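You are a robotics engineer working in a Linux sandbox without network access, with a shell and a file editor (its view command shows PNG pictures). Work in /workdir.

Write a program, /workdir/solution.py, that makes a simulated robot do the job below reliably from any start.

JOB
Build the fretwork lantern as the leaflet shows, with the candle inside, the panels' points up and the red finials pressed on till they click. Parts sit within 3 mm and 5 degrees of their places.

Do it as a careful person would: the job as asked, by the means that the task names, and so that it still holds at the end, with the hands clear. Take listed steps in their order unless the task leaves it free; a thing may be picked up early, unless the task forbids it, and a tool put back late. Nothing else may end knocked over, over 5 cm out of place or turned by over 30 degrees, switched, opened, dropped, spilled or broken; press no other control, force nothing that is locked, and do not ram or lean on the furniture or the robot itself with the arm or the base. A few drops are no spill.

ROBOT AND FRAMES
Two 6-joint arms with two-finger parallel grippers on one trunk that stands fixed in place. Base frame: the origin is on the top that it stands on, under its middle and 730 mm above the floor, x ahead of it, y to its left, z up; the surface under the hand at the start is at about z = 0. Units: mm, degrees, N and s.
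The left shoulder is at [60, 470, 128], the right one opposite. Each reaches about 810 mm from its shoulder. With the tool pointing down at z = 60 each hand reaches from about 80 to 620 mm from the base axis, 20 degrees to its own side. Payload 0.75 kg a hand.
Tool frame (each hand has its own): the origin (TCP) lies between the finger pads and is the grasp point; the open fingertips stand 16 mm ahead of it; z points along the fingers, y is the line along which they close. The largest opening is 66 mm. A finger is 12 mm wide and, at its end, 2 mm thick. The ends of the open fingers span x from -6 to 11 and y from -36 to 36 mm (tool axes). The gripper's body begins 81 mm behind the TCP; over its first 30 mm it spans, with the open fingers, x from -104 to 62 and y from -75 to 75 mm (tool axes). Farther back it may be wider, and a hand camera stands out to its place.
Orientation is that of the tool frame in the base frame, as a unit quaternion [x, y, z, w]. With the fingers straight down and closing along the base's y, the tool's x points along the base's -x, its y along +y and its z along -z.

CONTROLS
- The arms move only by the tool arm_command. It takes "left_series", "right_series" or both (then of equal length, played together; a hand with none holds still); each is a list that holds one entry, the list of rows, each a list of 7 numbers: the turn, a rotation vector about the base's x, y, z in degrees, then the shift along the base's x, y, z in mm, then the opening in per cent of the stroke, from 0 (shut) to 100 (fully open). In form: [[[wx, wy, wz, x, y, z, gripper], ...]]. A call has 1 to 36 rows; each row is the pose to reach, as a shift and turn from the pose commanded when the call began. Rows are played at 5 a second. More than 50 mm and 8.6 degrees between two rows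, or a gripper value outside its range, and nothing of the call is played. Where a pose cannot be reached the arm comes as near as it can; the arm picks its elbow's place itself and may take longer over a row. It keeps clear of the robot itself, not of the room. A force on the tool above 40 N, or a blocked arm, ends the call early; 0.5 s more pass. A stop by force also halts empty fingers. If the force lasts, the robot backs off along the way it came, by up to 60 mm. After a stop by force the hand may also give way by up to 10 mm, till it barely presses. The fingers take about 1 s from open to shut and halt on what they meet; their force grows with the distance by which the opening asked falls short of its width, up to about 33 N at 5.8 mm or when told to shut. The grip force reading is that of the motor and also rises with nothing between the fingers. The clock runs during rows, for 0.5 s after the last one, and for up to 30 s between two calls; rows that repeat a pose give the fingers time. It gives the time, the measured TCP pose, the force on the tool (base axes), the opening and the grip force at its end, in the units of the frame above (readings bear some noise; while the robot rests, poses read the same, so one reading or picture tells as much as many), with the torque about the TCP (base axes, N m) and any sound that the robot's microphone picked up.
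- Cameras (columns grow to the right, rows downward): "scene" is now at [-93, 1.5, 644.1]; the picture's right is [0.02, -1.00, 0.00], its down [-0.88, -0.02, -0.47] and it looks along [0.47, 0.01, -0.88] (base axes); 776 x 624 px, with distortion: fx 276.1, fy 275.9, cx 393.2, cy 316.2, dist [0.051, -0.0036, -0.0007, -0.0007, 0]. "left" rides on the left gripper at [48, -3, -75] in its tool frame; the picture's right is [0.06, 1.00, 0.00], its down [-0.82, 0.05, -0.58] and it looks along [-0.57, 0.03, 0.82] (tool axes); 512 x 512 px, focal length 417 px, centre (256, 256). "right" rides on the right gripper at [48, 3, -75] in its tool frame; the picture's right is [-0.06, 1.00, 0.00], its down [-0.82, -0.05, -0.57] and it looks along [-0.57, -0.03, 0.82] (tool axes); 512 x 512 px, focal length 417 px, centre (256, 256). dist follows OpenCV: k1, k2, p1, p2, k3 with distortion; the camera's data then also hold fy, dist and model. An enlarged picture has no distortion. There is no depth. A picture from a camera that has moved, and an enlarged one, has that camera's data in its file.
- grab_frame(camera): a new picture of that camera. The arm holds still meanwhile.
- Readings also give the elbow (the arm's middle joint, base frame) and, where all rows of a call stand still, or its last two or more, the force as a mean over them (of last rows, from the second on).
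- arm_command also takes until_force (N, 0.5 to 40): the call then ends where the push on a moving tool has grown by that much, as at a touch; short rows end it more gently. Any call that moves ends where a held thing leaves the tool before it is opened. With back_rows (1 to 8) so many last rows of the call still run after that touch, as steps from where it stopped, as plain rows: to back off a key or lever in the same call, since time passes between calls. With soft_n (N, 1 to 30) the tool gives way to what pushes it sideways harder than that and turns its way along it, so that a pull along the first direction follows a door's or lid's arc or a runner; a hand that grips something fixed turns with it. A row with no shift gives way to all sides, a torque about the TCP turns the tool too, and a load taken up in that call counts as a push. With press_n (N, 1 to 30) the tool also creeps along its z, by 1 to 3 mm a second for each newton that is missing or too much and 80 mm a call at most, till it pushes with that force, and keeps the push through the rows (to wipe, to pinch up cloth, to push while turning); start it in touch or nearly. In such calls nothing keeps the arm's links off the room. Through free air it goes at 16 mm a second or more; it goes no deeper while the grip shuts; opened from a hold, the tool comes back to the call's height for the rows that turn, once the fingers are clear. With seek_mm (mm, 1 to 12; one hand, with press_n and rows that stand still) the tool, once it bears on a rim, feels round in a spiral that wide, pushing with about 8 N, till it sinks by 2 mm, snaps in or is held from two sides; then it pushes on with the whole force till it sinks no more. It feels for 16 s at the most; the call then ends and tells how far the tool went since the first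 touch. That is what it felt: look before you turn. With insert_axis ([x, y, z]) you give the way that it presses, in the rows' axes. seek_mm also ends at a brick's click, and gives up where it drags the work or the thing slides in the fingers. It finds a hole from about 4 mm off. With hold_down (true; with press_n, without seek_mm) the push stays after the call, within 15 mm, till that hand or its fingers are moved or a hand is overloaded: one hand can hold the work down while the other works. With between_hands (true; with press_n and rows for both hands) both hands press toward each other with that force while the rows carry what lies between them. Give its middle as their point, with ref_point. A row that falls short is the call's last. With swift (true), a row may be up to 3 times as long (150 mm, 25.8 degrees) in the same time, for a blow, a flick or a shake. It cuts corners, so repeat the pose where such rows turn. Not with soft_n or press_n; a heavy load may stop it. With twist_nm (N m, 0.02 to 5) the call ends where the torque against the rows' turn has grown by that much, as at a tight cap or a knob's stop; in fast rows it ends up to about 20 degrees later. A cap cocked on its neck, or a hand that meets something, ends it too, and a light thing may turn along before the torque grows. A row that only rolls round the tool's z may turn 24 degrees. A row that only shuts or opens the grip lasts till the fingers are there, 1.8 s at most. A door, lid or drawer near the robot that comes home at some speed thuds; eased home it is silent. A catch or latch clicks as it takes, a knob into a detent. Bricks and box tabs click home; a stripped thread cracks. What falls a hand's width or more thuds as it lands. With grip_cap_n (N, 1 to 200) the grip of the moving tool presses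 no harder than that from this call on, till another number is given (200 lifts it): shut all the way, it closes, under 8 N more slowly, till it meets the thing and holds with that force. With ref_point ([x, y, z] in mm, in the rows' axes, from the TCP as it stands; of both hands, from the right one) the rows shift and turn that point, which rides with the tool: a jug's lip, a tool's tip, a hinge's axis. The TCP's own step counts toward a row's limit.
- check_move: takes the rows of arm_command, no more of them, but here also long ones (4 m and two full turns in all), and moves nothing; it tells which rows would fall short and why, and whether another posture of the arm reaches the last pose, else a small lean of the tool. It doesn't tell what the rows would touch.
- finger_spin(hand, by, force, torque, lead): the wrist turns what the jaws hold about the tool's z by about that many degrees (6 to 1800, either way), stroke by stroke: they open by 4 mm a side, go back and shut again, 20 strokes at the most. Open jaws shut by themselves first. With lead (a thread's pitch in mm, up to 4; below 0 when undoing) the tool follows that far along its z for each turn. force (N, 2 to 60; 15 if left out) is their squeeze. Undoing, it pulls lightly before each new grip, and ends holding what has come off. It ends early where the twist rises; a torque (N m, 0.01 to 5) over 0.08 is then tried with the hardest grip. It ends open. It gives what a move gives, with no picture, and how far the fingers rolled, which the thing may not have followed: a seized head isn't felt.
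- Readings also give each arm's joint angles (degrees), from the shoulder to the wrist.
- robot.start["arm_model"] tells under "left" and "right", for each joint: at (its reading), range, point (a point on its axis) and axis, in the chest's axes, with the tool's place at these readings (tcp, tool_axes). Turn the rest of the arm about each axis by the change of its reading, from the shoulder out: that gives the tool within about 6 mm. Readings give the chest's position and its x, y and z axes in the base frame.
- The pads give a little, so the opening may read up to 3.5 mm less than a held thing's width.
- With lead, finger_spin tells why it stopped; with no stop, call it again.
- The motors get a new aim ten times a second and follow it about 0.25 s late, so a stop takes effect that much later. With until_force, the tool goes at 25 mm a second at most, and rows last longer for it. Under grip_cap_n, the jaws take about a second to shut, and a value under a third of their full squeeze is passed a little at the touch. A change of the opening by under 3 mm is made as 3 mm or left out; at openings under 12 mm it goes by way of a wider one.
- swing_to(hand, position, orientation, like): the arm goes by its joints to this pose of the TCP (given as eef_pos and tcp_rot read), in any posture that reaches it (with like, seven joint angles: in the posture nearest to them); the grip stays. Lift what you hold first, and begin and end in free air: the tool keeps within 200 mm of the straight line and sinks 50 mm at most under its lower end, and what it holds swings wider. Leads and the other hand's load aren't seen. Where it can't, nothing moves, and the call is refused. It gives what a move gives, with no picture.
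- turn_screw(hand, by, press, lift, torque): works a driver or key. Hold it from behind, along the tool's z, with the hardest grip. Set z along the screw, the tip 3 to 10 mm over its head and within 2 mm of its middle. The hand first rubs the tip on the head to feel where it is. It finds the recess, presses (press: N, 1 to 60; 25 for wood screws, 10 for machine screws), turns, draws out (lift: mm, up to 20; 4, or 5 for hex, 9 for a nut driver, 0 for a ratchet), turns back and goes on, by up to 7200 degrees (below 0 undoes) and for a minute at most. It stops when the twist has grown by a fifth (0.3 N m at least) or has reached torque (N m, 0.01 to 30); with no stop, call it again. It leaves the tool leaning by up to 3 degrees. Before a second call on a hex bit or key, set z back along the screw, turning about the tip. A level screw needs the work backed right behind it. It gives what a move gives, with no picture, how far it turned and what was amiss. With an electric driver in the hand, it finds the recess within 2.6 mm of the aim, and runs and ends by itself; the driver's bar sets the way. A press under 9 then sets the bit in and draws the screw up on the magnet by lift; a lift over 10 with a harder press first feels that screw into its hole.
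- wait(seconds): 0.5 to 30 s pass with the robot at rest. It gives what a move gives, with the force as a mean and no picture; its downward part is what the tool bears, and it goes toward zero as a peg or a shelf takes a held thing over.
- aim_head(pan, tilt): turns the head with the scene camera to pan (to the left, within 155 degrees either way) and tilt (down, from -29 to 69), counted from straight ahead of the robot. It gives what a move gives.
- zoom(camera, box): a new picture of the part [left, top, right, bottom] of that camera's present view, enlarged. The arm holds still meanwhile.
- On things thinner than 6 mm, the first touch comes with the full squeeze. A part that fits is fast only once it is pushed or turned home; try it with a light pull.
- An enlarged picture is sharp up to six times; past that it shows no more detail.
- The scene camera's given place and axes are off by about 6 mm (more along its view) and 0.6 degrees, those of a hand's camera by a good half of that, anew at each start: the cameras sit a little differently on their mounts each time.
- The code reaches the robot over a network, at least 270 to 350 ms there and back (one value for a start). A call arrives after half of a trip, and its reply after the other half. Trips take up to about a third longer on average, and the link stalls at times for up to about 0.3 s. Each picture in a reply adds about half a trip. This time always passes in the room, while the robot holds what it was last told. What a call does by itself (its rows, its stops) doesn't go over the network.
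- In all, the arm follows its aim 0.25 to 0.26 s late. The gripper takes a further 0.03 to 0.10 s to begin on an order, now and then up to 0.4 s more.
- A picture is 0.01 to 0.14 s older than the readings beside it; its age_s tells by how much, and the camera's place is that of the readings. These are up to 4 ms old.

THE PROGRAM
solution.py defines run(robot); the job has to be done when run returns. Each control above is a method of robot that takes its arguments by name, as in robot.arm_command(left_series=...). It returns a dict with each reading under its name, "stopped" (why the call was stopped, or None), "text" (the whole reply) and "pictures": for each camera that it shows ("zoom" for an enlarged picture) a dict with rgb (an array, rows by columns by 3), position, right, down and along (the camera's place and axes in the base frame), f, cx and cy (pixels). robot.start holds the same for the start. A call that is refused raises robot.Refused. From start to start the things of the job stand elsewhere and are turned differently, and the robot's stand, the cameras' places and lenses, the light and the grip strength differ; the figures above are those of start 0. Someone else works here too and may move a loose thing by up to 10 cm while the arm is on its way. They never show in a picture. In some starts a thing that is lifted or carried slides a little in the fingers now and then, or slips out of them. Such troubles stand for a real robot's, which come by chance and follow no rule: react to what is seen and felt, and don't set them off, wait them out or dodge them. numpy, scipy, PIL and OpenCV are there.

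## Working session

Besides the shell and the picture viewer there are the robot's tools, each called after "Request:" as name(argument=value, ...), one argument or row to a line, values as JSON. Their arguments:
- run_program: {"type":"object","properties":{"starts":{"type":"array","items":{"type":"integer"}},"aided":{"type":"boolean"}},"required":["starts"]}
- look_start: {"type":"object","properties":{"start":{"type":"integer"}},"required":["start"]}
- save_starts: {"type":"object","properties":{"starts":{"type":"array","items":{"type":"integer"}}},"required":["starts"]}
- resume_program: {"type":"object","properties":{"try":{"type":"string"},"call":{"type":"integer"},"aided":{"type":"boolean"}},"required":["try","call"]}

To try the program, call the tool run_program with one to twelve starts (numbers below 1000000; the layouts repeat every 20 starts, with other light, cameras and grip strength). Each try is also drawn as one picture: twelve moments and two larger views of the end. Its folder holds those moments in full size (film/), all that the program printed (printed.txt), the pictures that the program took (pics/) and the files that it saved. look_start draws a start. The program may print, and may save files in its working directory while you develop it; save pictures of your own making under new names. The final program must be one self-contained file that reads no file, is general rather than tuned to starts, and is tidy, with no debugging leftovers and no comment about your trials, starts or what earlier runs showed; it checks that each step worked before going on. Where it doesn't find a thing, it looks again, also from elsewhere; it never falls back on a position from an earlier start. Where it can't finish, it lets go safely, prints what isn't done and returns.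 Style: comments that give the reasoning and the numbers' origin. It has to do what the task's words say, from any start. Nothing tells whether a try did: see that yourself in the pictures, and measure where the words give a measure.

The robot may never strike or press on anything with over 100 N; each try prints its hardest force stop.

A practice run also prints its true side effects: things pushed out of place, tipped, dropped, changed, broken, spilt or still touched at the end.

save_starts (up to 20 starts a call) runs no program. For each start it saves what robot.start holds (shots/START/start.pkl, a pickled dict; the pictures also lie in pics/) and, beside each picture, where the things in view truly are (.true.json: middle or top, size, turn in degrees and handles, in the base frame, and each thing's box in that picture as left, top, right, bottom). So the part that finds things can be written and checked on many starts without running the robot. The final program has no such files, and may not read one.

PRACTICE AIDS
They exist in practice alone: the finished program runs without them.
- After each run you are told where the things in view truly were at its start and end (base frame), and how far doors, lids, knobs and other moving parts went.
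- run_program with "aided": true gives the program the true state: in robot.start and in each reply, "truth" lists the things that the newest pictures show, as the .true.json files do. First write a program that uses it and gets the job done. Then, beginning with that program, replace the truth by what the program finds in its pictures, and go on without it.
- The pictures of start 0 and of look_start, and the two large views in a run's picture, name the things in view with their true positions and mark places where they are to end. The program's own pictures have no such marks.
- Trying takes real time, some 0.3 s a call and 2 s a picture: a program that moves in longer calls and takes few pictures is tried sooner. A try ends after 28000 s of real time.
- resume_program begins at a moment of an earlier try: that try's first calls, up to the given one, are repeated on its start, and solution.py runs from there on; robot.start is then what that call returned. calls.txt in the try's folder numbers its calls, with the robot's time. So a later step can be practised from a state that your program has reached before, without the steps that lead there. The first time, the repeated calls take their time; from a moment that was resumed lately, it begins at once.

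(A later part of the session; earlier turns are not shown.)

Request:
run_program(
  starts=[25,39,37,8,13,41,42,43,44,47,49,50],
)

```text
start 25: the program ran to its end; ended at 859 s after 412 calls; force stops 0; side effects: none; picture: runs/037_start25/film.png
truly, at the start (base frame, mm): lantern foot middle [108.0, 209.0, 11.0], turned 134.0 degrees; grooved post middle [223.0, 286.0, 75.0], turned 0.0 degrees; fretwork panel middle [353.0, 272.0, 56.0], turned 0.0 degrees; grooved post middle [223.0, 232.0, 75.0], turned 90.0 degrees; fretwork panel middle [353.0, 218.0, 56.0], turned 0.0 degrees; grooved post middle [223.0, 178.0, 75.0], turned -90.0 degrees; fretwork panel middle [353.0, 168.0, 56.0], turned 0.0 degrees; grooved post middle [223.0, 124.0, 75.0], turned 0.0 degrees; fretwork panel middle [353.0, 118.0, 56.0], turned 0.0 degrees; brass candle cup middle [241.0, -238.0, 7.0], turned 68.0 degrees; votive candle middle [386.0, -37.0, 20.0], turned 10.0 degrees; lantern roof middle [398.0, -205.0, 17.0], turned -90.0 degrees; brass cowl middle [91.0, -244.0, 20.0], turned 33.0 degrees; wooden finial middle [300.0, -401.0, 12.0], turned 104.0 degrees; wooden finial middle [326.0, 63.0, 12.0], turned -43.0 degrees; wooden finial middle [257.0, 38.0, 12.0], turned -90.0 degrees
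truly, at the end (base frame, mm): lantern foot middle [285.0, 1.0, 11.0], turned -114.0 degrees; grooved post middle [262.0, 62.0, 77.0], turned 65.0 degrees; fretwork panel middle [353.0, 270.0, 56.0], turned 0.0 degrees; grooved post middle [224.0, -22.0, 77.0], turned 156.0 degrees; fretwork panel middle [353.0, 218.0, 56.0], turned 0.0 degrees; grooved post middle [346.0, 24.0, 77.0], turned -24.0 degrees; fretwork panel middle [353.0, 168.0, 56.0], turned 0.0 degrees; grooved post middle [308.0, -60.0, 77.0], turned -114.0 degrees; fretwork panel middle [353.0, 118.0, 56.0], turned 0.0 degrees; brass candle cup middle [285.0, 1.0, 24.0], turned 90.0 degrees; votive candle middle [284.0, 0.0, 40.0], turned 31.0 degrees; lantern roof middle [398.0, -205.0, 17.0], turned -90.0 degrees; brass cowl middle [91.0, -244.0, 20.0], turned 33.0 degrees; wooden finial middle [300.0, -401.0, 12.0], turned 104.0 degrees; wooden finial middle [196.0, -123.0, 12.0], turned 61.0 degrees; wooden finial middle [297.0, 335.0, 12.0], turned 18.0 degrees
Trouble: the lantern isn't where it was.
Trouble: the panel can't be put in its place as it is held.
Trouble: neither arm can bring the panel to its place.
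Trouble: neither arm can bring the panel to its place.
Trouble: neither arm can bring the panel to its place.
Trouble: neither arm can bring the panel to its place.
Trouble: neither arm can bring the panel to its place.
Trouble: neither arm can bring the panel to its place.
Not yet built in: panel (4), roof (1), finial (4), cowl (1)

start 39: the program ran to its end; ended at 1416 s after 621 calls; force stops 0; side effects: none; picture: runs/037_start39/film.png
truly, at the start (base frame, mm): lantern foot middle [52.0, 224.0, 11.0], turned -52.0 degrees; grooved post middle [223.0, 286.0, 75.0], turned 0.0 degrees; fretwork panel middle [353.0, 272.0, 56.0], turned 0.0 degrees; grooved post middle [223.0, 232.0, 75.0], turned 90.0 degrees; fretwork panel middle [353.0, 218.0, 56.0], turned 0.0 degrees; grooved post middle [223.0, 178.0, 75.0], turned -90.0 degrees; fretwork panel middle [353.0, 168.0, 56.0], turned 0.0 degrees; grooved post middle [223.0, 124.0, 75.0], turned 0.0 degrees; fretwork panel middle [353.0, 118.0, 56.0], turned 0.0 degrees; brass candle cup middle [146.0, -179.0, 7.0], turned -38.0 degrees; votive candle middle [368.0, 27.0, 20.0], turned 7.0 degrees; lantern roof middle [405.0, -176.0, 16.0], turned -89.0 degrees; brass cowl middle [255.0, -340.0, 20.0], turned 111.0 degrees; wooden finial middle [233.0, -101.0, 12.0], turned 58.0 degrees; wooden finial middle [381.0, -77.0, 12.0], turned 130.0 degrees; wooden finial middle [288.0, 43.0, 12.0], turned 124.0 degrees
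truly, at the end (base frame, mm): lantern foot middle [298.0, 8.0, 11.0], turned -30.0 degrees; grooved post middle [315.0, -55.0, 77.0], turned -120.0 degrees; fretwork panel middle [338.0, -15.0, 74.0], turned 60.0 degrees; grooved post middle [235.0, -9.0, 77.0], turned 150.0 degrees; grooved post middle [361.0, 25.0, 77.0], turned -29.0 degrees; fretwork panel middle [258.0, 31.0, 74.0], turned 60.0 degrees; grooved post middle [281.0, 71.0, 77.0], turned 60.0 degrees; fretwork panel middle [274.0, -32.0, 74.0], turned 150.0 degrees; votive candle middle [298.0, 9.0, 40.0], turned 6.0 degrees; lantern roof middle [299.0, 8.0, 132.0], turned 60.0 degrees; brass cowl middle [299.0, 9.0, 150.0], turned 140.0 degrees; wooden finial middle [235.0, -9.0, 149.0], turned 1.0 degrees; wooden finial middle [281.0, 71.0, 149.0], turned 128.0 degrees; wooden finial middle [361.0, 25.0, 149.0], turned -151.0 degrees; wooden finial middle [315.0, -55.0, 149.0], turned -171.0 degrees; sliding fretwork lid middle [106.0, 740.0, 22.0], turned -90.0 degrees
Trouble: the finial isn't where it was.
The lantern is built.

start 37: the program ran to its end; ended at 1347 s after 602 calls; force stops 0; side effects: none; picture: runs/037_start37/film.png
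truly, at the start (base frame, mm): lantern foot middle [228.0, 48.0, 11.0], turned -88.0 degrees; grooved post middle [173.0, 336.0, 75.0], turned 0.0 degrees; fretwork panel middle [303.0, 322.0, 56.0], turned 0.0 degrees; grooved post middle [173.0, 282.0, 75.0], turned 90.0 degrees; fretwork panel middle [303.0, 268.0, 56.0], turned 0.0 degrees; grooved post middle [173.0, 228.0, 75.0], turned -90.0 degrees; fretwork panel middle [303.0, 218.0, 56.0], turned 0.0 degrees; grooved post middle [173.0, 174.0, 75.0], turned 0.0 degrees; fretwork panel middle [303.0, 168.0, 56.0], turned 0.0 degrees; brass candle cup middle [376.0, 14.0, 7.0], turned 176.0 degrees; votive candle middle [376.0, 99.0, 20.0], turned -10.0 degrees; lantern roof middle [345.0, -183.0, 17.0], turned -84.0 degrees; brass cowl middle [305.0, -318.0, 20.0], turned -30.0 degrees; wooden finial middle [-28.0, -212.0, 12.0], turned -125.0 degrees; wooden finial middle [100.0, -144.0, 12.0], turned 0.0 degrees; wooden finial middle [112.0, 4.0, 12.0], turned -107.0 degrees
truly, at the end (base frame, mm): lantern foot middle [262.0, 44.0, 11.0], turned -105.0 degrees; grooved post middle [206.0, 11.0, 77.0], turned 165.0 degrees; fretwork panel middle [307.0, 32.0, 74.0], turned 75.0 degrees; grooved post middle [230.0, 100.0, 77.0], turned 75.0 degrees; fretwork panel middle [275.0, 88.0, 74.0], turned -15.0 degrees; grooved post middle [295.0, -13.0, 77.0], turned -105.0 degrees; fretwork panel middle [218.0, 56.0, 74.0], turned -105.0 degrees; grooved post middle [319.0, 76.0, 77.0], turned -15.0 degrees; fretwork panel middle [251.0, -1.0, 74.0], turned 165.0 degrees; brass candle cup middle [262.0, 44.0, 24.0], turned 179.0 degrees; votive candle middle [262.0, 44.0, 40.0], turned 36.0 degrees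; lantern roof middle [262.0, 44.0, 132.0], turned -105.0 degrees; brass cowl middle [262.0, 44.0, 150.0], turned 19.0 degrees; wooden finial middle [230.0, 100.0, 149.0], turned 161.0 degrees; wooden finial middle [319.0, 76.0, 149.0], turned -75.0 degrees; wooden finial middle [206.0, 11.0, 149.0], turned -123.0 degrees
The lantern is built.

start 8: the program ran to its end; ended at 1212 s after 523 calls; force stops 0; side effects: none; picture: runs/037_start8/film.png
truly, at the start (base frame, mm): lantern foot middle [345.0, 14.0, 11.0], turned 114.0 degrees; grooved post middle [273.0, 336.0, 75.0], turned 0.0 degrees; fretwork panel middle [403.0, 322.0, 56.0], turned 0.0 degrees; grooved post middle [273.0, 282.0, 75.0], turned 90.0 degrees; fretwork panel middle [403.0, 268.0, 56.0], turned 0.0 degrees; grooved post middle [273.0, 228.0, 75.0], turned -90.0 degrees; fretwork panel middle [403.0, 218.0, 56.0], turned 0.0 degrees; grooved post middle [273.0, 174.0, 75.0], turned 0.0 degrees; fretwork panel middle [403.0, 168.0, 56.0], turned 0.0 degrees; brass candle cup middle [71.0, -155.0, 7.0], turned 108.0 degrees; votive candle middle [243.0, -334.0, 20.0], turned 145.0 degrees; lantern roof middle [394.0, -205.0, 14.0], turned -97.0 degrees; brass cowl middle [530.0, -343.0, 20.0], turned 41.0 degrees; wooden finial middle [77.0, 145.0, 12.0], turned -52.0 degrees; wooden finial middle [157.0, -76.0, 12.0], turned 97.0 degrees; wooden finial middle [263.0, -252.0, 12.0], turned 37.0 degrees
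truly, at the end (base frame, mm): lantern foot middle [252.0, 49.0, 11.0], turned 165.0 degrees; grooved post middle [195.0, 17.0, 77.0], turned 165.0 degrees; fretwork panel middle [297.0, 37.0, 74.0], turned 75.0 degrees; grooved post middle [220.0, 106.0, 77.0], turned 75.0 degrees; fretwork panel middle [264.0, 93.0, 74.0], turned -16.0 degrees; grooved post middle [284.0, -8.0, 77.0], turned -105.0 degrees; fretwork panel middle [208.0, 62.0, 74.0], turned -106.0 degrees; grooved post middle [309.0, 81.0, 77.0], turned -16.0 degrees; fretwork panel middle [240.0, 4.0, 74.0], turned 164.0 degrees; brass candle cup middle [253.0, 50.0, 24.0], turned 81.0 degrees; votive candle middle [254.0, 50.0, 40.0], turned 160.0 degrees; lantern roof middle [253.0, 50.0, 132.0], turned 165.0 degrees; brass cowl middle [253.0, 50.0, 150.0], turned 106.0 degrees; wooden finial middle [195.0, 17.0, 149.0], turned -97.0 degrees; wooden finial middle [220.0, 106.0, 149.0], turned 65.0 degrees; wooden finial middle [284.0, -7.0, 149.0], turned 36.0 degrees
The lantern is built.

start 13: the program ran to its end; ended at 1211 s after 546 calls; force stops 0; side effects: none; picture: runs/037_start13/film.png
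truly, at the start (base frame, mm): lantern foot middle [336.0, 64.0, 11.0], turned -158.0 degrees; grooved post middle [273.0, 336.0, 75.0], turned 0.0 degrees; fretwork panel middle [403.0, 322.0, 56.0], turned 0.0 degrees; grooved post middle [273.0, 282.0, 75.0], turned 90.0 degrees; fretwork panel middle [403.0, 268.0, 56.0], turned 0.0 degrees; grooved post middle [273.0, 228.0, 75.0], turned -90.0 degrees; fretwork panel middle [403.0, 218.0, 56.0], turned 0.0 degrees; grooved post middle [273.0, 174.0, 75.0], turned 0.0 degrees; fretwork panel middle [403.0, 168.0, 56.0], turned 0.0 degrees; brass candle cup middle [489.0, -244.0, 7.0], turned 71.0 degrees; votive candle middle [348.0, -134.0, 20.0], turned 60.0 degrees; lantern roof middle [466.0, -129.0, 16.0], turned -91.0 degrees; brass cowl middle [174.0, -158.0, 20.0], turned -175.0 degrees; wooden finial middle [342.0, -219.0, 12.0], turned -159.0 degrees; wooden finial middle [239.0, -74.0, 12.0], turned -40.0 degrees; wooden finial middle [126.0, -243.0, 12.0], turned -131.0 degrees
truly, at the end (base frame, mm): lantern foot middle [267.0, 71.0, 11.0], turned 179.0 degrees; grooved post middle [221.0, 26.0, 77.0], turned 179.0 degrees; fretwork panel middle [222.0, 72.0, 74.0], turned -91.0 degrees; grooved post middle [222.0, 118.0, 77.0], turned 88.0 degrees; fretwork panel middle [267.0, 25.0, 74.0], turned 179.0 degrees; grooved post middle [313.0, 24.0, 77.0], turned -91.0 degrees; fretwork panel middle [314.0, 70.0, 74.0], turned -91.0 degrees; grooved post middle [314.0, 116.0, 77.0], turned -1.0 degrees; fretwork panel middle [268.0, 116.0, 74.0], turned -1.0 degrees; lantern roof middle [267.0, 71.0, 132.0], turned -91.0 degrees; brass cowl middle [267.0, 72.0, 150.0], turned 62.0 degrees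; wooden finial middle [313.0, 24.0, 149.0], turned -127.0 degrees; wooden finial middle [222.0, 118.0, 149.0], turned -24.0 degrees; wooden finial middle [221.0, 26.0, 149.0], turned -116.0 degrees; wooden finial middle [314.0, 116.0, 149.0], turned 103.0 degrees; sliding fretwork lid middle [156.0, 790.0, 22.0], turned -90.0 degrees
Trouble: the right arm was stopped: stopped in row 6 (right hand): the held thing left the tool; the commanded pose is now the measured one.
The lantern is built.

start 41: the program ran to its end; ended at 1352 s after 593 calls; force stops 0; side effects: none; picture: runs/037_start41/film.png
truly, at the start (base frame, mm): lantern foot middle [342.0, 39.0, 11.0], turned 165.0 degrees; grooved post middle [273.0, 336.0, 75.0], turned 0.0 degrees; fretwork panel middle [403.0, 322.0, 56.0], turned 0.0 degrees; grooved post middle [273.0, 282.0, 75.0], turned 90.0 degrees; fretwork panel middle [403.0, 268.0, 56.0], turned 0.0 degrees; grooved post middle [273.0, 228.0, 75.0], turned -90.0 degrees; fretwork panel middle [403.0, 218.0, 56.0], turned 0.0 degrees; grooved post middle [273.0, 174.0, 75.0], turned 0.0 degrees; fretwork panel middle [403.0, 168.0, 56.0], turned 0.0 degrees; brass candle cup middle [96.0, 53.0, 7.0], turned -50.0 degrees; votive candle middle [109.0, -230.0, 20.0], turned 85.0 degrees; lantern roof middle [418.0, -128.0, 15.0], turned -89.0 degrees; brass cowl middle [216.0, -140.0, 20.0], turned 118.0 degrees; wooden finial middle [280.0, -270.0, 12.0], turned -18.0 degrees; wooden finial middle [342.0, -265.0, 12.0], turned 111.0 degrees; wooden finial middle [435.0, -312.0, 12.0], turned -131.0 degrees
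truly, at the end (base frame, mm): lantern foot middle [254.0, 40.0, 11.0], turned 166.0 degrees; grooved post middle [198.0, 6.0, 77.0], turned 166.0 degrees; fretwork panel middle [298.0, 29.0, 74.0], turned 76.0 degrees; grooved post middle [220.0, 96.0, 77.0], turned 76.0 degrees; fretwork panel middle [264.0, 84.0, 74.0], turned -14.0 degrees; grooved post middle [287.0, -16.0, 77.0], turned -104.0 degrees; fretwork panel middle [209.0, 51.0, 74.0], turned -104.0 degrees; grooved post middle [310.0, 74.0, 77.0], turned -14.0 degrees; fretwork panel middle [242.0, -5.0, 74.0], turned 166.0 degrees; brass candle cup middle [254.0, 40.0, 24.0], turned -92.0 degrees; votive candle middle [254.0, 40.0, 40.0], turned 86.0 degrees; lantern roof middle [254.0, 40.0, 132.0], turned -104.0 degrees; brass cowl middle [253.0, 39.0, 150.0], turned 149.0 degrees; wooden finial middle [198.0, 6.0, 149.0], turned -3.0 degrees; wooden finial middle [220.0, 96.0, 149.0], turned 66.0 degrees; wooden finial middle [310.0, 74.0, 149.0], turned -71.0 degrees
The lantern is built.

start 42: the program ran to its end; ended at 1289 s after 575 calls; force stops 0; side effects: none; picture: runs/037_start42/film.png
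truly, at the start (base frame, mm): lantern foot middle [163.0, 17.0, 11.0], turned 131.0 degrees; grooved post middle [173.0, 336.0, 75.0], turned 0.0 degrees; fretwork panel middle [303.0, 322.0, 56.0], turned 0.0 degrees; grooved post middle [173.0, 282.0, 75.0], turned 90.0 degrees; fretwork panel middle [303.0, 268.0, 56.0], turned 0.0 degrees; grooved post middle [173.0, 228.0, 75.0], turned -90.0 degrees; fretwork panel middle [303.0, 218.0, 56.0], turned 0.0 degrees; grooved post middle [173.0, 174.0, 75.0], turned 0.0 degrees; fretwork panel middle [303.0, 168.0, 56.0], turned 0.0 degrees; brass candle cup middle [142.0, -193.0, 7.0], turned 7.0 degrees; votive candle middle [295.0, -44.0, 20.0], turned 117.0 degrees; lantern roof middle [348.0, -155.0, 17.0], turned -90.0 degrees; brass cowl middle [344.0, -300.0, 20.0], turned 136.0 degrees; wooden finial middle [20.0, -196.0, 12.0], turned -27.0 degrees; wooden finial middle [249.0, -227.0, 12.0], turned 117.0 degrees; wooden finial middle [288.0, 101.0, 12.0], turned 123.0 degrees
truly, at the end (base frame, mm): lantern foot middle [234.0, 44.0, 11.0], turned 150.0 degrees; grooved post middle [217.0, 107.0, 77.0], turned 61.0 degrees; fretwork panel middle [273.0, 21.0, 74.0], turned 60.0 degrees; grooved post middle [171.0, 28.0, 77.0], turned 150.0 degrees; fretwork panel middle [257.0, 84.0, 74.0], turned -31.0 degrees; grooved post middle [250.0, -19.0, 77.0], turned -120.0 degrees; fretwork panel middle [195.0, 68.0, 74.0], turned 60.0 degrees; grooved post middle [297.0, 61.0, 77.0], turned -30.0 degrees; fretwork panel middle [210.0, 4.0, 74.0], turned -31.0 degrees; lantern roof middle [234.0, 45.0, 132.0], turned -120.0 degrees; brass cowl middle [234.0, 45.0, 150.0], turned -150.0 degrees; wooden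 finial middle [171.0, 28.0, 149.0], turned -27.0 degrees; wooden finial middle [250.0, -19.0, 149.0], turned 102.0 degrees; wooden finial middle [217.0, 107.0, 149.0], turned -137.0 degrees; wooden finial middle [297.0, 61.0, 149.0], turned -67.0 degrees
Trouble: the foot isn't where it was.
The lantern is built.

start 43: the program ran to its end; ended at 1305 s after 598 calls; force stops 0; side effects: none; picture: runs/037_start43/film.png
truly, at the start (base frame, mm): lantern foot middle [228.0, 40.0, 11.0], turned -85.0 degrees; grooved post middle [173.0, 336.0, 75.0], turned 0.0 degrees; fretwork panel middle [303.0, 322.0, 56.0], turned 0.0 degrees; grooved post middle [173.0, 282.0, 75.0], turned 90.0 degrees; fretwork panel middle [303.0, 268.0, 56.0], turned 0.0 degrees; grooved post middle [173.0, 228.0, 75.0], turned -90.0 degrees; fretwork panel middle [303.0, 218.0, 56.0], turned 0.0 degrees; grooved post middle [173.0, 174.0, 75.0], turned 0.0 degrees; fretwork panel middle [303.0, 168.0, 56.0], turned 0.0 degrees; brass candle cup middle [177.0, -354.0, 7.0], turned -34.0 degrees; votive candle middle [339.0, -47.0, 20.0], turned 141.0 degrees; lantern roof middle [348.0, -155.0, 17.0], turned -90.0 degrees; brass cowl middle [20.0, -289.0, 20.0], turned 144.0 degrees; wooden finial middle [98.0, -332.0, 12.0], turned -17.0 degrees; wooden finial middle [27.0, -76.0, 12.0], turned -121.0 degrees; wooden finial middle [82.0, -84.0, 12.0], turned 78.0 degrees
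truly, at the end (base frame, mm): lantern foot middle [251.0, 45.0, 11.0], turned -105.0 degrees; grooved post middle [194.0, 12.0, 77.0], turned 166.0 degrees; fretwork panel middle [295.0, 33.0, 74.0], turned -105.0 degrees; grooved post middle [218.0, 101.0, 77.0], turned 75.0 degrees; fretwork panel middle [262.0, 90.0, 74.0], turned -15.0 degrees; grooved post middle [284.0, -11.0, 77.0], turned -105.0 degrees; fretwork panel middle [206.0, 57.0, 74.0], turned -105.0 degrees; grooved post middle [307.0, 79.0, 77.0], turned -15.0 degrees; fretwork panel middle [239.0, 1.0, 74.0], turned 165.0 degrees; brass candle cup middle [251.0, 46.0, 24.0], turned -95.0 degrees; votive candle middle [251.0, 45.0, 40.0], turned 141.0 degrees; lantern roof middle [250.0, 45.0, 132.0], turned 165.0 degrees; brass cowl middle [251.0, 46.0, 150.0], turned 84.0 degrees; wooden finial middle [307.0, 79.0, 149.0], turned -153.0 degrees; wooden finial middle [194.0, 12.0, 149.0], turned -126.0 degrees; wooden finial middle [218.0, 101.0, 149.0], turned 34.0 degrees
Trouble: the right arm was stopped: out of reach.
Trouble: the right arm was stopped: out of reach.
The lantern is built.

start 44: the program ran to its end; ended at 1205 s after 517 calls; force stops 0; side effects: none; picture: runs/037_start44/film.png
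truly, at the start (base frame, mm): lantern foot middle [274.0, 1.0, 11.0], turned -96.0 degrees; grooved post middle [173.0, 336.0, 75.0], turned 0.0 degrees; fretwork panel middle [303.0, 322.0, 56.0], turned 0.0 degrees; grooved post middle [173.0, 282.0, 75.0], turned 90.0 degrees; fretwork panel middle [303.0, 268.0, 56.0], turned 0.0 degrees; grooved post middle [173.0, 228.0, 75.0], turned -90.0 degrees; fretwork panel middle [303.0, 218.0, 56.0], turned 0.0 degrees; grooved post middle [173.0, 174.0, 75.0], turned 0.0 degrees; fretwork panel middle [303.0, 168.0, 56.0], turned 0.0 degrees; brass candle cup middle [117.0, -346.0, 7.0], turned -74.0 degrees; votive candle middle [205.0, -247.0, 20.0], turned -50.0 degrees; lantern roof middle [348.0, -155.0, 17.0], turned -90.0 degrees; brass cowl middle [454.0, -298.0, 20.0], turned -39.0 degrees; wooden finial middle [153.0, -104.0, 12.0], turned -131.0 degrees; wooden finial middle [80.0, -181.0, 12.0], turned 163.0 degrees; wooden finial middle [104.0, -286.0, 12.0], turned 137.0 degrees
truly, at the end (base frame, mm): lantern foot middle [282.0, 30.0, 11.0], turned -121.0 degrees; grooved post middle [266.0, 93.0, 77.0], turned 59.0 degrees; fretwork panel middle [322.0, 6.0, 74.0], turned 60.0 degrees; grooved post middle [219.0, 14.0, 77.0], turned 149.0 degrees; fretwork panel middle [306.0, 69.0, 74.0], turned -31.0 degrees; grooved post middle [298.0, -34.0, 77.0], turned -121.0 degrees; fretwork panel middle [243.0, 53.0, 74.0], turned -121.0 degrees; grooved post middle [345.0, 46.0, 77.0], turned -31.0 degrees; fretwork panel middle [259.0, -11.0, 74.0], turned 149.0 degrees; brass candle cup middle [282.0, 30.0, 24.0], turned 180.0 degrees; votive candle middle [282.0, 30.0, 40.0], turned -51.0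 degrees; lantern roof middle [282.0, 29.0, 132.0], turned -120.0 degrees; brass cowl middle [282.0, 30.0, 150.0], turned -10.0 degrees; wooden finial middle [345.0, 46.0, 149.0], turned -177.0 degrees; wooden finial middle [266.0, 93.0, 149.0], turned 72.0 degrees; wooden finial middle [298.0, -34.0, 149.0], turned -133.0 degrees
The lantern is built.

start 47: the program ran to its end; ended at 1317 s after 576 calls; force stops 0; side effects: none; picture: runs/037_start47/film.png
truly, at the start (base frame, mm): lantern foot middle [175.0, -36.0, 11.0], turned 37.0 degrees; grooved post middle [173.0, 336.0, 75.0], turned 0.0 degrees; fretwork panel middle [303.0, 322.0, 56.0], turned 0.0 degrees; grooved post middle [173.0, 282.0, 75.0], turned 90.0 degrees; fretwork panel middle [303.0, 268.0, 56.0], turned 0.0 degrees; grooved post middle [173.0, 228.0, 75.0], turned -90.0 degrees; fretwork panel middle [303.0, 218.0, 56.0], turned 0.0 degrees; grooved post middle [173.0, 174.0, 75.0], turned 0.0 degrees; fretwork panel middle [303.0, 168.0, 56.0], turned 0.0 degrees; brass candle cup middle [203.0, -280.0, 7.0], turned 0.0 degrees; votive candle middle [109.0, -173.0, 20.0], turned 37.0 degrees; lantern roof middle [359.0, -154.0, 17.0], turned -94.0 degrees; brass cowl middle [272.0, -381.0, 20.0], turned 103.0 degrees; wooden finial middle [-10.0, -204.0, 12.0], turned -68.0 degrees; wooden finial middle [18.0, 91.0, 12.0], turned 13.0 degrees; wooden finial middle [47.0, -130.0, 12.0], turned 5.0 degrees
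truly, at the end (base frame, mm): lantern foot middle [250.0, 44.0, 11.0], turned 75.0 degrees; grooved post middle [194.0, 11.0, 77.0], turned 165.0 degrees; grooved post middle [217.0, 100.0, 77.0], turned 75.0 degrees; grooved post middle [283.0, -13.0, 77.0], turned -104.0 degrees; fretwork panel middle [205.0, 56.0, 74.0], turned -105.0 degrees; lantern roof middle [250.0, 44.0, 132.0], turned -104.0 degrees; brass cowl middle [250.0, 44.0, 150.0], turned 164.0 degrees; wooden finial middle [217.0, 100.0, 149.0], turned -147.0 degrees; wooden finial middle [194.0, 11.0, 149.0], turned 3.0 degrees; wooden finial middle [306.0, 77.0, 149.0], turned -40.0 degrees; wooden finial middle [283.0, -13.0, 149.0], turned -93.0 degrees
The lantern is built.

start 49: the program ran to its end; ended at 1822 s after 866 calls; force stops 0; side effects: none; picture: runs/037_start49/film.png
truly, at the start (base frame, mm): lantern foot middle [109.0, 232.0, 11.0], turned -30.0 degrees; grooved post middle [273.0, 336.0, 75.0], turned 0.0 degrees; fretwork panel middle [403.0, 322.0, 56.0], turned 0.0 degrees; grooved post middle [273.0, 282.0, 75.0], turned 90.0 degrees; fretwork panel middle [403.0, 268.0, 56.0], turned 0.0 degrees; grooved post middle [273.0, 228.0, 75.0], turned -90.0 degrees; fretwork panel middle [403.0, 218.0, 56.0], turned 0.0 degrees; grooved post middle [273.0, 174.0, 75.0], turned 0.0 degrees; fretwork panel middle [403.0, 168.0, 56.0], turned 0.0 degrees; brass candle cup middle [414.0, 57.0, 7.0], turned -171.0 degrees; votive candle middle [163.0, -150.0, 20.0], turned -67.0 degrees; lantern roof middle [454.0, -181.0, 17.0], turned -88.0 degrees; brass cowl middle [367.0, -318.0, 20.0], turned 157.0 degrees; wooden finial middle [475.0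, 126.0, 12.0], turned 69.0 degrees; wooden finial middle [227.0, -300.0, 12.0], turned 180.0 degrees; wooden finial middle [398.0, -16.0, 12.0], turned 169.0 degrees
truly, at the end (base frame, mm): lantern foot middle [260.0, 34.0, 11.0], turned -15.0 degrees; grooved post middle [204.0, 1.0, 77.0], turned 165.0 degrees; grooved post middle [227.0, 91.0, 77.0], turned 75.0 degrees; grooved post middle [292.0, -23.0, 77.0], turned -105.0 degrees; fretwork panel middle [216.0, 46.0, 74.0], turned -105.0 degrees; grooved post middle [316.0, 66.0, 77.0], turned -15.0 degrees; fretwork panel middle [248.0, -11.0, 74.0], turned 165.0 degrees; votive candle middle [259.0, 35.0, 40.0], turned -97.0 degrees; lantern roof middle [260.0, 34.0, 132.0], turned -105.0 degrees; brass cowl middle [260.0, 33.0, 150.0], turned -143.0 degrees; wooden finial middle [316.0, 66.0, 149.0], turned 73.0 degrees; wooden finial middle [227.0, 91.0, 149.0], turned -165.0 degrees; wooden finial middle [292.0, -23.0, 149.0], turned -179.0 degrees; wooden finial middle [204.0, 1.0, 149.0], turned 124.0 degrees; sliding fretwork lid middle [156.0, 790.0, 22.0], turned -90.0 degrees
Trouble: the cup won't go into its place.
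Trouble: the cup won't go into its place.
Trouble: the finial isn't where it was.
The lantern is built.

start 50: the program ran to its end; ended at 995 s after 469 calls; force stops 0; side effects: none; picture: runs/037_start50/film.png
truly, at the start (base frame, mm): lantern foot middle [246.0, 8.0, 11.0], turned -93.0 degrees; grooved post middle [173.0, 336.0, 75.0], turned 0.0 degrees; fretwork panel middle [303.0, 322.0, 56.0], turned 0.0 degrees; grooved post middle [173.0, 282.0, 75.0], turned 90.0 degrees; fretwork panel middle [303.0, 268.0, 56.0], turned 0.0 degrees; grooved post middle [173.0, 228.0, 75.0], turned -90.0 degrees; fretwork panel middle [303.0, 218.0, 56.0], turned 0.0 degrees; grooved post middle [173.0, 174.0, 75.0], turned 0.0 degrees; fretwork panel middle [303.0, 168.0, 56.0], turned 0.0 degrees; brass candle cup middle [42.0, -166.0, 7.0], turned -49.0 degrees; votive candle middle [383.0, 9.0, 20.0], turned 137.0 degrees; lantern roof middle [348.0, -155.0, 17.0], turned -90.0 degrees; brass cowl middle [207.0, -284.0, 20.0], turned -100.0 degrees; wooden finial middle [230.0, -186.0, 12.0], turned 90.0 degrees; wooden finial middle [116.0, 14.0, 12.0], turned -22.0 degrees; wooden finial middle [76.0, -34.0, 12.0], turned 59.0 degrees
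truly, at the end (base frame, mm): lantern foot middle [240.0, 28.0, 11.0], turned -120.0 degrees; grooved post middle [178.0, 11.0, 77.0], turned 150.0 degrees; fretwork panel middle [281.0, 5.0, 74.0], turned 61.0 degrees; grooved post middle [223.0, 90.0, 77.0], turned 59.0 degrees; fretwork panel middle [263.0, 67.0, 74.0], turned -29.0 degrees; grooved post middle [258.0, -35.0, 77.0], turned -120.0 degrees; fretwork panel middle [200.0, 50.0, 74.0], turned -120.0 degrees; grooved post middle [303.0, 45.0, 77.0], turned -29.0 degrees; fretwork panel middle [292.0, 129.0, 24.0], turned -9.0 degrees; brass candle cup middle [241.0, 28.0, 24.0], turned -78.0 degrees; votive candle middle [240.0, 28.0, 40.0], turned 122.0 degrees; lantern roof middle [348.0, -155.0, 17.0], turned -90.0 degrees; brass cowl middle [207.0, -284.0, 20.0], turned -100.0 degrees; wooden finial middle [230.0, -186.0, 12.0], turned 90.0 degrees; wooden finial middle [116.0, 14.0, 12.0], turned -22.0 degrees; wooden finial middle [76.0, -34.0, 12.0], turned 59.0 degrees
Trouble: the lantern isn't where it was.
Trouble: the lantern is not to be seen.
Trouble: the panel can't be put in its place as it is held.
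Trouble: the panel can't be put in its place as it is held.
Trouble: the lantern isn't where it was.
Trouble: the lantern is not to be seen.
Trouble: the lantern is not to be seen.
Trouble: the lantern is not to be seen.
Not yet built in: panel (1), roof (1), finial (4), cowl (1)
```

```bash
cd /workdir && grep -n "site\|calibrated" runs/037_start25/log.txt | cut -c1-140; n=$(grep -m1 TROUBLE runs/037_start25/log.txt | cut -d' ' -f1); dev/lg 037 25 $((n-60)) 999
```

```text
18:33 88 calibrated [104.1, 209.7, 0.2, -0.0, 0.1, 43.9] [-1.36  0.3   7.66  0.25 -0.27  0.13] [9, 0] [ 0.05  0.02 -0.09 -1.44  1.33  2.48 -
36:40 88 site [280.0, 15.0, 0.0, 0.0, 0.0, 60.0] 13.8 foot [104.1, 209.7, 0.2, -0.0, 0.1, 43.9]
55:110 310 calibrated [282.6, 13.4, 0.1, 0.0, 0.0, 150.6] [-2.4  -1.42  0.87  0.03  0.03 -0.37] [12, 8] [-0.27  0.12 -0.24 -1.46  1.42  2.56
252 596 try 1 miss [-0.09 -0.02 -6.85] -6.8 turn [0.01 0.16 0.14] F [0.0, 0.0, 0.2] reg [0.37 0.08 0.02]
253 600 lower 0 3.0 [0.46 0.55 -0.38 -0.11 -0.22 -0.04] [2.7, -3.0, 6.0]
257 604 left at 0.93 429 [-0.05 0.13 -0.61 0.2 -0.16 -0.01] 2
257 604 post direct left 0.0 lean 0 [219.0, 287.6, 20.0, -0.1, -0.1, 0.3] [263.3, 76.5, 22.0, 0.0, 0.0, 60.3]
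259 611 seen 0.93 [0.22 0.77 -0.34 -0.09 0.25 0.7 ]
265 623 hold [2.05 1.2 -0.06 -0.74 0.4 -0.13] 19.4
268 628 try 0 miss [-1.15 -0.36 5.44] 5.4 turn [0.56 0.21 -0.13] F [-1.0, 1.5, 0.0] reg [0.28 0.04 0.01]
272 635 try 1 miss [0.38 -0.91 -0.91] -0.9 turn [-0.3 -0.28 -0.2 ] F [0.2, 0.4, 2.7] reg [0.26 -0.17 0.09]
280 649 try 2 miss [-0.21 0.06 -6.62] -6.6 turn [-0.07 -0.06 -0.19] F [-0.1, 1.2, -1.8] reg [0.39 -0.23 0.16]
281 654 lower 0 3.0 [0.35 0.99 -0.53 -0.09 -0.09 0.12] [-0.9, 2.2, -1.2]
285 658 left at 0.88 334 [0.09 -0.06 -0.45 0.17 -0.03 0.09] 2
285 658 panel direct left 2.6 lean 10 [349.3, 272.4, 3.9, -2.7, 0.1, 0.5] [257.5, -26.3, 22.0, 0.0, 0.0, -29.7]
287 664 seen 0.98 [1.05 2.29 -1.06 0.37 -0.05 0.37]
294 678 hold [-0.11 -0.06 0.01 0.18 0.03 0.05] 3.1
297 685 try 0 miss [-0.56 -1.01 31.12] 31.4 turn [0.42 0.22 0.09] F [-0.8, 5.5, -3.8] reg [-0.23 0.28 0.28]
305 701 try 1 miss [2.39 -2.79 -3.08] -2.7 turn [-0.45 -0.4 0.26] F [0.3, -3.1, 3.2] reg [-0.49 -0.08 0.51]
306 706 lower 88 0.0 [2.12 -3.82 98.67 -1.66 -0.59 0.14] [-0.8, -1.9, 5.9]
308 706 SLID 0.93 [-0.2 0.1 0.58 -1.95 -3.66 0.11]
308 706 looked 99.9
309 711 lower 88 8.0 [-3.71 -2.98 86.74 -0.76 -0.29 -0.39] [-0.3, -0.3, 4.9]
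310 715 lower 60 0.0 [-3.99 -4.31 71.63 -1.57 -0.39 -0.42] [-3.1, 2.2, 4.7]
312 715 TROUBLE the lantern isn't where it was
321 719 lantern moved [5.06 -9.26 -0.13 -0.01 -0.14 5.95]
321 719 TROUBLE the panel can't be put in its place as it is held
332 741 SLID 0.77 [-0.6 0.65 -8.38 1.42 0.52 0.85]
354 788 SLID 0.77 [1.15 0.64 13.03 0.26 2.8 -0.29]
360 802 SLID 0.95 [3.5 -0.98 3.83 -2.26 3.55 -0.41]
366 817 TROUBLE neither arm can bring the panel to its place
376 824 TROUBLE neither arm can bring the panel to its place
385 832 TROUBLE neither arm can bring the panel to its place
394 839 TROUBLE neither arm can bring the panel to its place
403 847 TROUBLE neither arm can bring the panel to its place
412 854 TROUBLE neither arm can bring the panel to its place
412 854 END cpu 97.864871598
```

```bash
cd /workdir && grep -n "site\|calibrated" runs/037_start50/log.txt | cut -c1-140; n=$(grep -m1 TROUBLE runs/037_start50/log.txt | cut -d' ' -f1); dev/lg 037 50 $((n-40)) 999
```

```text
18:42 128 calibrated [254.9, 3.9, 0.1, -0.0, -0.0, -3.6] [-5.29 -2.18  2.55 -0.06  0.1   0.82] [6, 7] [ 0.71  0.28 -0.44  0.63 -4.52  0.49  
36:49 128 site [280.0, 30.0, 0.0, 0.0, 0.0, 75.0] 8.4 foot [254.9, 3.9, 0.1, -0.0, -0.0, -3.6]
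44:81 221 calibrated [279.7, 30.7, 0.1, 0.0, -0.0, -105.0] [ 0.34 -0.12  0.26  0.04 -0.02  0.  ] [9, 11] [ 0.78  0.27 -0.46  0.64 -4.49  0.5
302 677 try 1 miss [-0.21 1.24 -7.25] -7.0 turn [0.26 -0.29 -0.59] F [0.4, 0.5, -1.3] reg [0.17 -0.61 0.08]
303 682 lower 84 0.0 [-0.74 2.1 82.53 0.5 0.31 -0.08] [-0.6, 2.5, -1.9]
304 685 lower 56 0.0 [-0.48 -0.2 58.14 -0.19 0.07 -0.06] [-0.6, 2.3, -0.6]
305 689 lower 28 0.0 [0.06 1.46 28.37 0.09 -0.09 0.12] [-1.5, 0.2, -1.5]
306 693 lower 0 3.0 [0.5 -0.81 -0.16 -0.19 0.03 0.27] [0.2, -2.1, 4.2]
310 697 left at 0.77 142 [-0.56 0.7 0.38 0.6 -0.01 0.39] 2
310 697 left at 0.0 0 [0. 0. 0. 0. 0. 0.] 1
310 697 left at 0.86 93 [-0.06 0.7 -0.56 0.58 0.21 0.38] 1
310 697 panel direct left 1.4 lean 20 [307.1, 162.7, 5.8, 1.4, 2.7, -0.3] [265.0, -13.5, 22.0, 0.0, 0.0, 165.7]
312 706 seen 1.0 [0.63 1.45 -1.22 0.46 1.01 -0.53]
317 716 hold [-0.49 2.79 0.08 -1.18 -0.24 -0.45] 3.0
321 727 try 0 miss [-2.21 -0.44 25.35] 25.7 turn [0.69 0.29 -0.32] F [1.3, -5.4, 2.2] reg [-0.55 0.38 -0.46]
330 745 try 1 miss [1.87 1.04 -3.69] -3.5 turn [-0.44 0.4 -1.03] F [0.2, 1.9, 1.7] reg [-0.83 0.05 -0.26]
331 749 lower 87 0.0 [7.47 -0.23 92.77 -0.58 -0.67 0.44] [2.2, -0.3, 1.9]
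333 749 looked 95.5
334 754 lower 87 8.0 [12.1 0.83 90.29 -1.28 -0.91 0.84] [2.8, 0.3, 2.2]
335 758 lower 59 0.0 [5.26 0.14 60.93 -0.29 -0.36 0.4 ] [1.3, -0.7, 1.8]
336 761 lower 31 0.0 [6.22 -3.92 46.19 -1.59 -1.11 0.18] [1.4, -0.2, 9.7]
338 761 TROUBLE the lantern isn't where it was
347 765 TROUBLE the lantern is not to be seen
356 775 lantern moved [-25.87 -7.5 -0.05 0.03 -0.06 -12.38]
364 808 panel direct left 1.0 lean 10 [306.5, 166.1, 2.6, 2.0, 3.7, -0.7] [228.8, -17.5, 22.0, 0.0, 0.0, 152.8]
366 811 seen 0.89 [-0.41 -0.06 -1.44 -1.16 -0.05 -0.41]
373 825 SLID 0.8 [1.14 1.56 1.26 1.5 -14.23 -0.97]
373 825 hold [-15.33 3.22 -9.76 -1.88 -14.15 0.4 ] 3.0
373 825 TROUBLE the panel can't be put in its place as it is held
382 829 lantern moved [6.17 0.44 0.59 0.04 -0.14 0.39]
382 829 TROUBLE the panel can't be put in its place as it is held
405 870 panel direct left 1.3 lean 10 [308.0, 165.7, 6.8, 0.3, 3.3, -0.6] [235.2, -17.2, 22.0, 0.0, 0.0, -26.8]
407 874 seen 0.85 [1.45 3.25 -0.48 0.99 -0.45 -0.39]
414 888 hold [0.11 0.89 0.38 -0.56 1.23 -0.26] 3.0
417 894 SLID 0.83 [2.51 -0.21 -3.77 -1.05 -4.66 -0.48]
417 894 try 0 miss [9.64 -4.55 22.84] 26.0 turn [-0.8 -4.55 -0.78] F [1.2, -4.2, 1.5] reg [-0.12 0.43 -0.25]
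427 918 SLID 0.73 [0.45 0.1 -6.36 1.62 2.48 -0.24]
427 918 try 1 miss [-1.88 3.33 -15.28] -13.4 turn [1.29 2.3 -0.05] F [1.6, -1.6, 1.9] reg [-0.12 0.11 -0.11]
428 925 lower 76 0.0 [5.87 0.18 84.83 -1.14 -0.74 0.4 ] [2.1, -1.0, 4.2]
430 925 SLID 0.74 [0.69 -0.77 0.53 0.53 5.4 -0.8 ]
430 925 looked 84.9
431 932 lower 76 8.0 [5.97 0.51 74.48 -0.91 -0.56 0.41] [1.5, 0.0, 2.7]
432 936 lower 48 0.0 [7.57 -1.62 57.3 -1.31 -0.77 0.78] [1.9, 2.0, 3.4]
434 936 TROUBLE the lantern isn't where it was
443 940 TROUBLE the lantern is not to be seen
452 950 TROUBLE the lantern is not to be seen
461 962 TROUBLE the lantern is not to be seen
463 977 SLID 0.76 [3.8 0.93 -6.17 -0.92 -34.45 0.31]
469 995 END cpu 118.45999068
```

```bash
cd /workdir && dev/lg 037 25 294 312 all; ls runs/037_start25/fit | awk -F. '$1>=294 && $1<=312' | tr '\n' ' '; dev/lg 037 50 317 338 all;  ls runs/037_start50/fit | awk -F. '$1>=317 && $1<=338' | tr '\n' ' '; cat dev/mont.py; F=runs/037_start25/fit; python3 dev/mont.py /tmp/a.png 2 760 $F/0296.jpg $F/0304.jpg $F/0305.jpg $F/0307.jpg
```

```text
294 678 hold [-0.11 -0.06 0.01 0.18 0.03 0.05] 3.1
297 685 guides [0.42 -0.36 -0.42 -0.22]
297 685 try 0 miss [-0.56 -1.01 31.12] 31.4 turn [0.42 0.22 0.09] F [-0.8, 5.5, -3.8] reg [-0.23 0.28 0.28]
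297 685 settle [-0.56 -1.01 4.12] [0.37 0.18 0.11] [0.08 2.35 -5.16 -0.08 3.22 -0.22]
298 689 settle [-0.07 0.01 -7.51] [0.66 0.23 -0.34] [-0.01 0.32 0.88 0.06 -0.54 -0.27]
300 694 settle [-0.57 1.71 -2.37] [0.22 0.08 -0.12] [-0.01 -0.42 1.16 0.03 -0.52 -0.06]
301 696 settle [-0.13 0.52 -1.88] [-0.04 -0. -0.04] [-0.01 -0.42 1.1 0.03 -0.72 0.04]
305 701 guides [-0.35 0.26 -0.33 -0.17]
305 701 try 1 miss [2.39 -2.79 -3.08] -2.7 turn [-0.45 -0.4 0.26] F [0.3, -3.1, 3.2] reg [-0.49 -0.08 0.51]
306 706 lower 88 0.0 [2.12 -3.82 98.67 -1.66 -0.59 0.14] [-0.8, -1.9, 5.9]
308 706 SLID 0.93 [-0.2 0.1 0.58 -1.95 -3.66 0.11]
308 706 looked 99.9
309 711 lower 88 8.0 [-3.71 -2.98 86.74 -0.76 -0.29 -0.39] [-0.3, -0.3, 4.9]
310 715 lower 60 0.0 [-3.99 -4.31 71.63 -1.57 -0.39 -0.42] [-3.1, 2.2, 4.7]
312 715 TROUBLE the lantern isn't where it was
0294.jpg 0296.jpg 0297.jpg 0304.jpg 0305.jpg 0307.jpg 0308.jpg 0311.jpg 0312.jpg 317 716 hold [-0.49 2.79 0.08 -1.18 -0.24 -0.45] 3.0
321 727 guides [0.31 -0.17 0.2 -0.15]
321 727 try 0 miss [-2.21 -0.44 25.35] 25.7 turn [0.69 0.29 -0.32] F [1.3, -5.4, 2.2] reg [-0.55 0.38 -0.46]
321 727 settle [-2.21 -0.44 -1.65] [0.62 0.28 -0.35] [0.19 0.77 -1.07 0.09 0.89 -0.43]
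322 731 settle [0.98 2.49 2.3 ] [-0.08 0. 0.3 ] [-0.19 -0.51 0.41 0. 0.06 0.11]
324 736 settle [-1.92 0.75 1.43] [0.22 0.15 -0.05] [0.14 0.05 -0.4 0.06 0.61 -0.09]
325 738 settle [-0.19 -0.42 1.07] [-0.01 -0.16 -0.14] [0.11 0.02 -0.21 -0.14 0.11 -0.09]
330 745 guides [2.18 -1.13 0.22 -0.22]
330 745 try 1 miss [1.87 1.04 -3.69] -3.5 turn [-0.44 0.4 -1.03] F [0.2, 1.9, 1.7] reg [-0.83 0.05 -0.26]
331 749 lower 87 0.0 [7.47 -0.23 92.77 -0.58 -0.67 0.44] [2.2, -0.3, 1.9]
333 749 looked 95.5
334 754 lower 87 8.0 [12.1 0.83 90.29 -1.28 -0.91 0.84] [2.8, 0.3, 2.2]
335 758 lower 59 0.0 [5.26 0.14 60.93 -0.29 -0.36 0.4 ] [1.3, -0.7, 1.8]
336 761 lower 31 0.0 [6.22 -3.92 46.19 -1.59 -1.11 0.18] [1.4, -0.2, 9.7]
338 761 TROUBLE the lantern isn't where it was
0317.jpg 0320.jpg 0321.jpg 0329.jpg 0330.jpg 0332.jpg 0333.jpg 0337.jpg 0338.jpg import sys
from PIL import Image, ImageDraw
# usage: mont.py out cols width files...
out=sys.argv[1]; cols=int(sys.argv[2]); w=int(sys.argv[3]); fs=sys.argv[4:]
ims=[Image.open(f).convert('RGB') for f in fs]
ims=[i.resize((w,int(i.height*w/i.width)),Image.LANCZOS) for i in ims]
h=max(i.height for i in ims)
W=Image.new('RGB',(cols*w,h*((len(ims)+cols-1)//cols)))
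for k,i in enumerate(ims):
    ImageDraw.Draw(i).text((3,3),fs[k].split('/')[-1],fill=(255,255,0))
    W.paste(i,((k%cols)*w,(k//cols)*h))
W.save(out)
```

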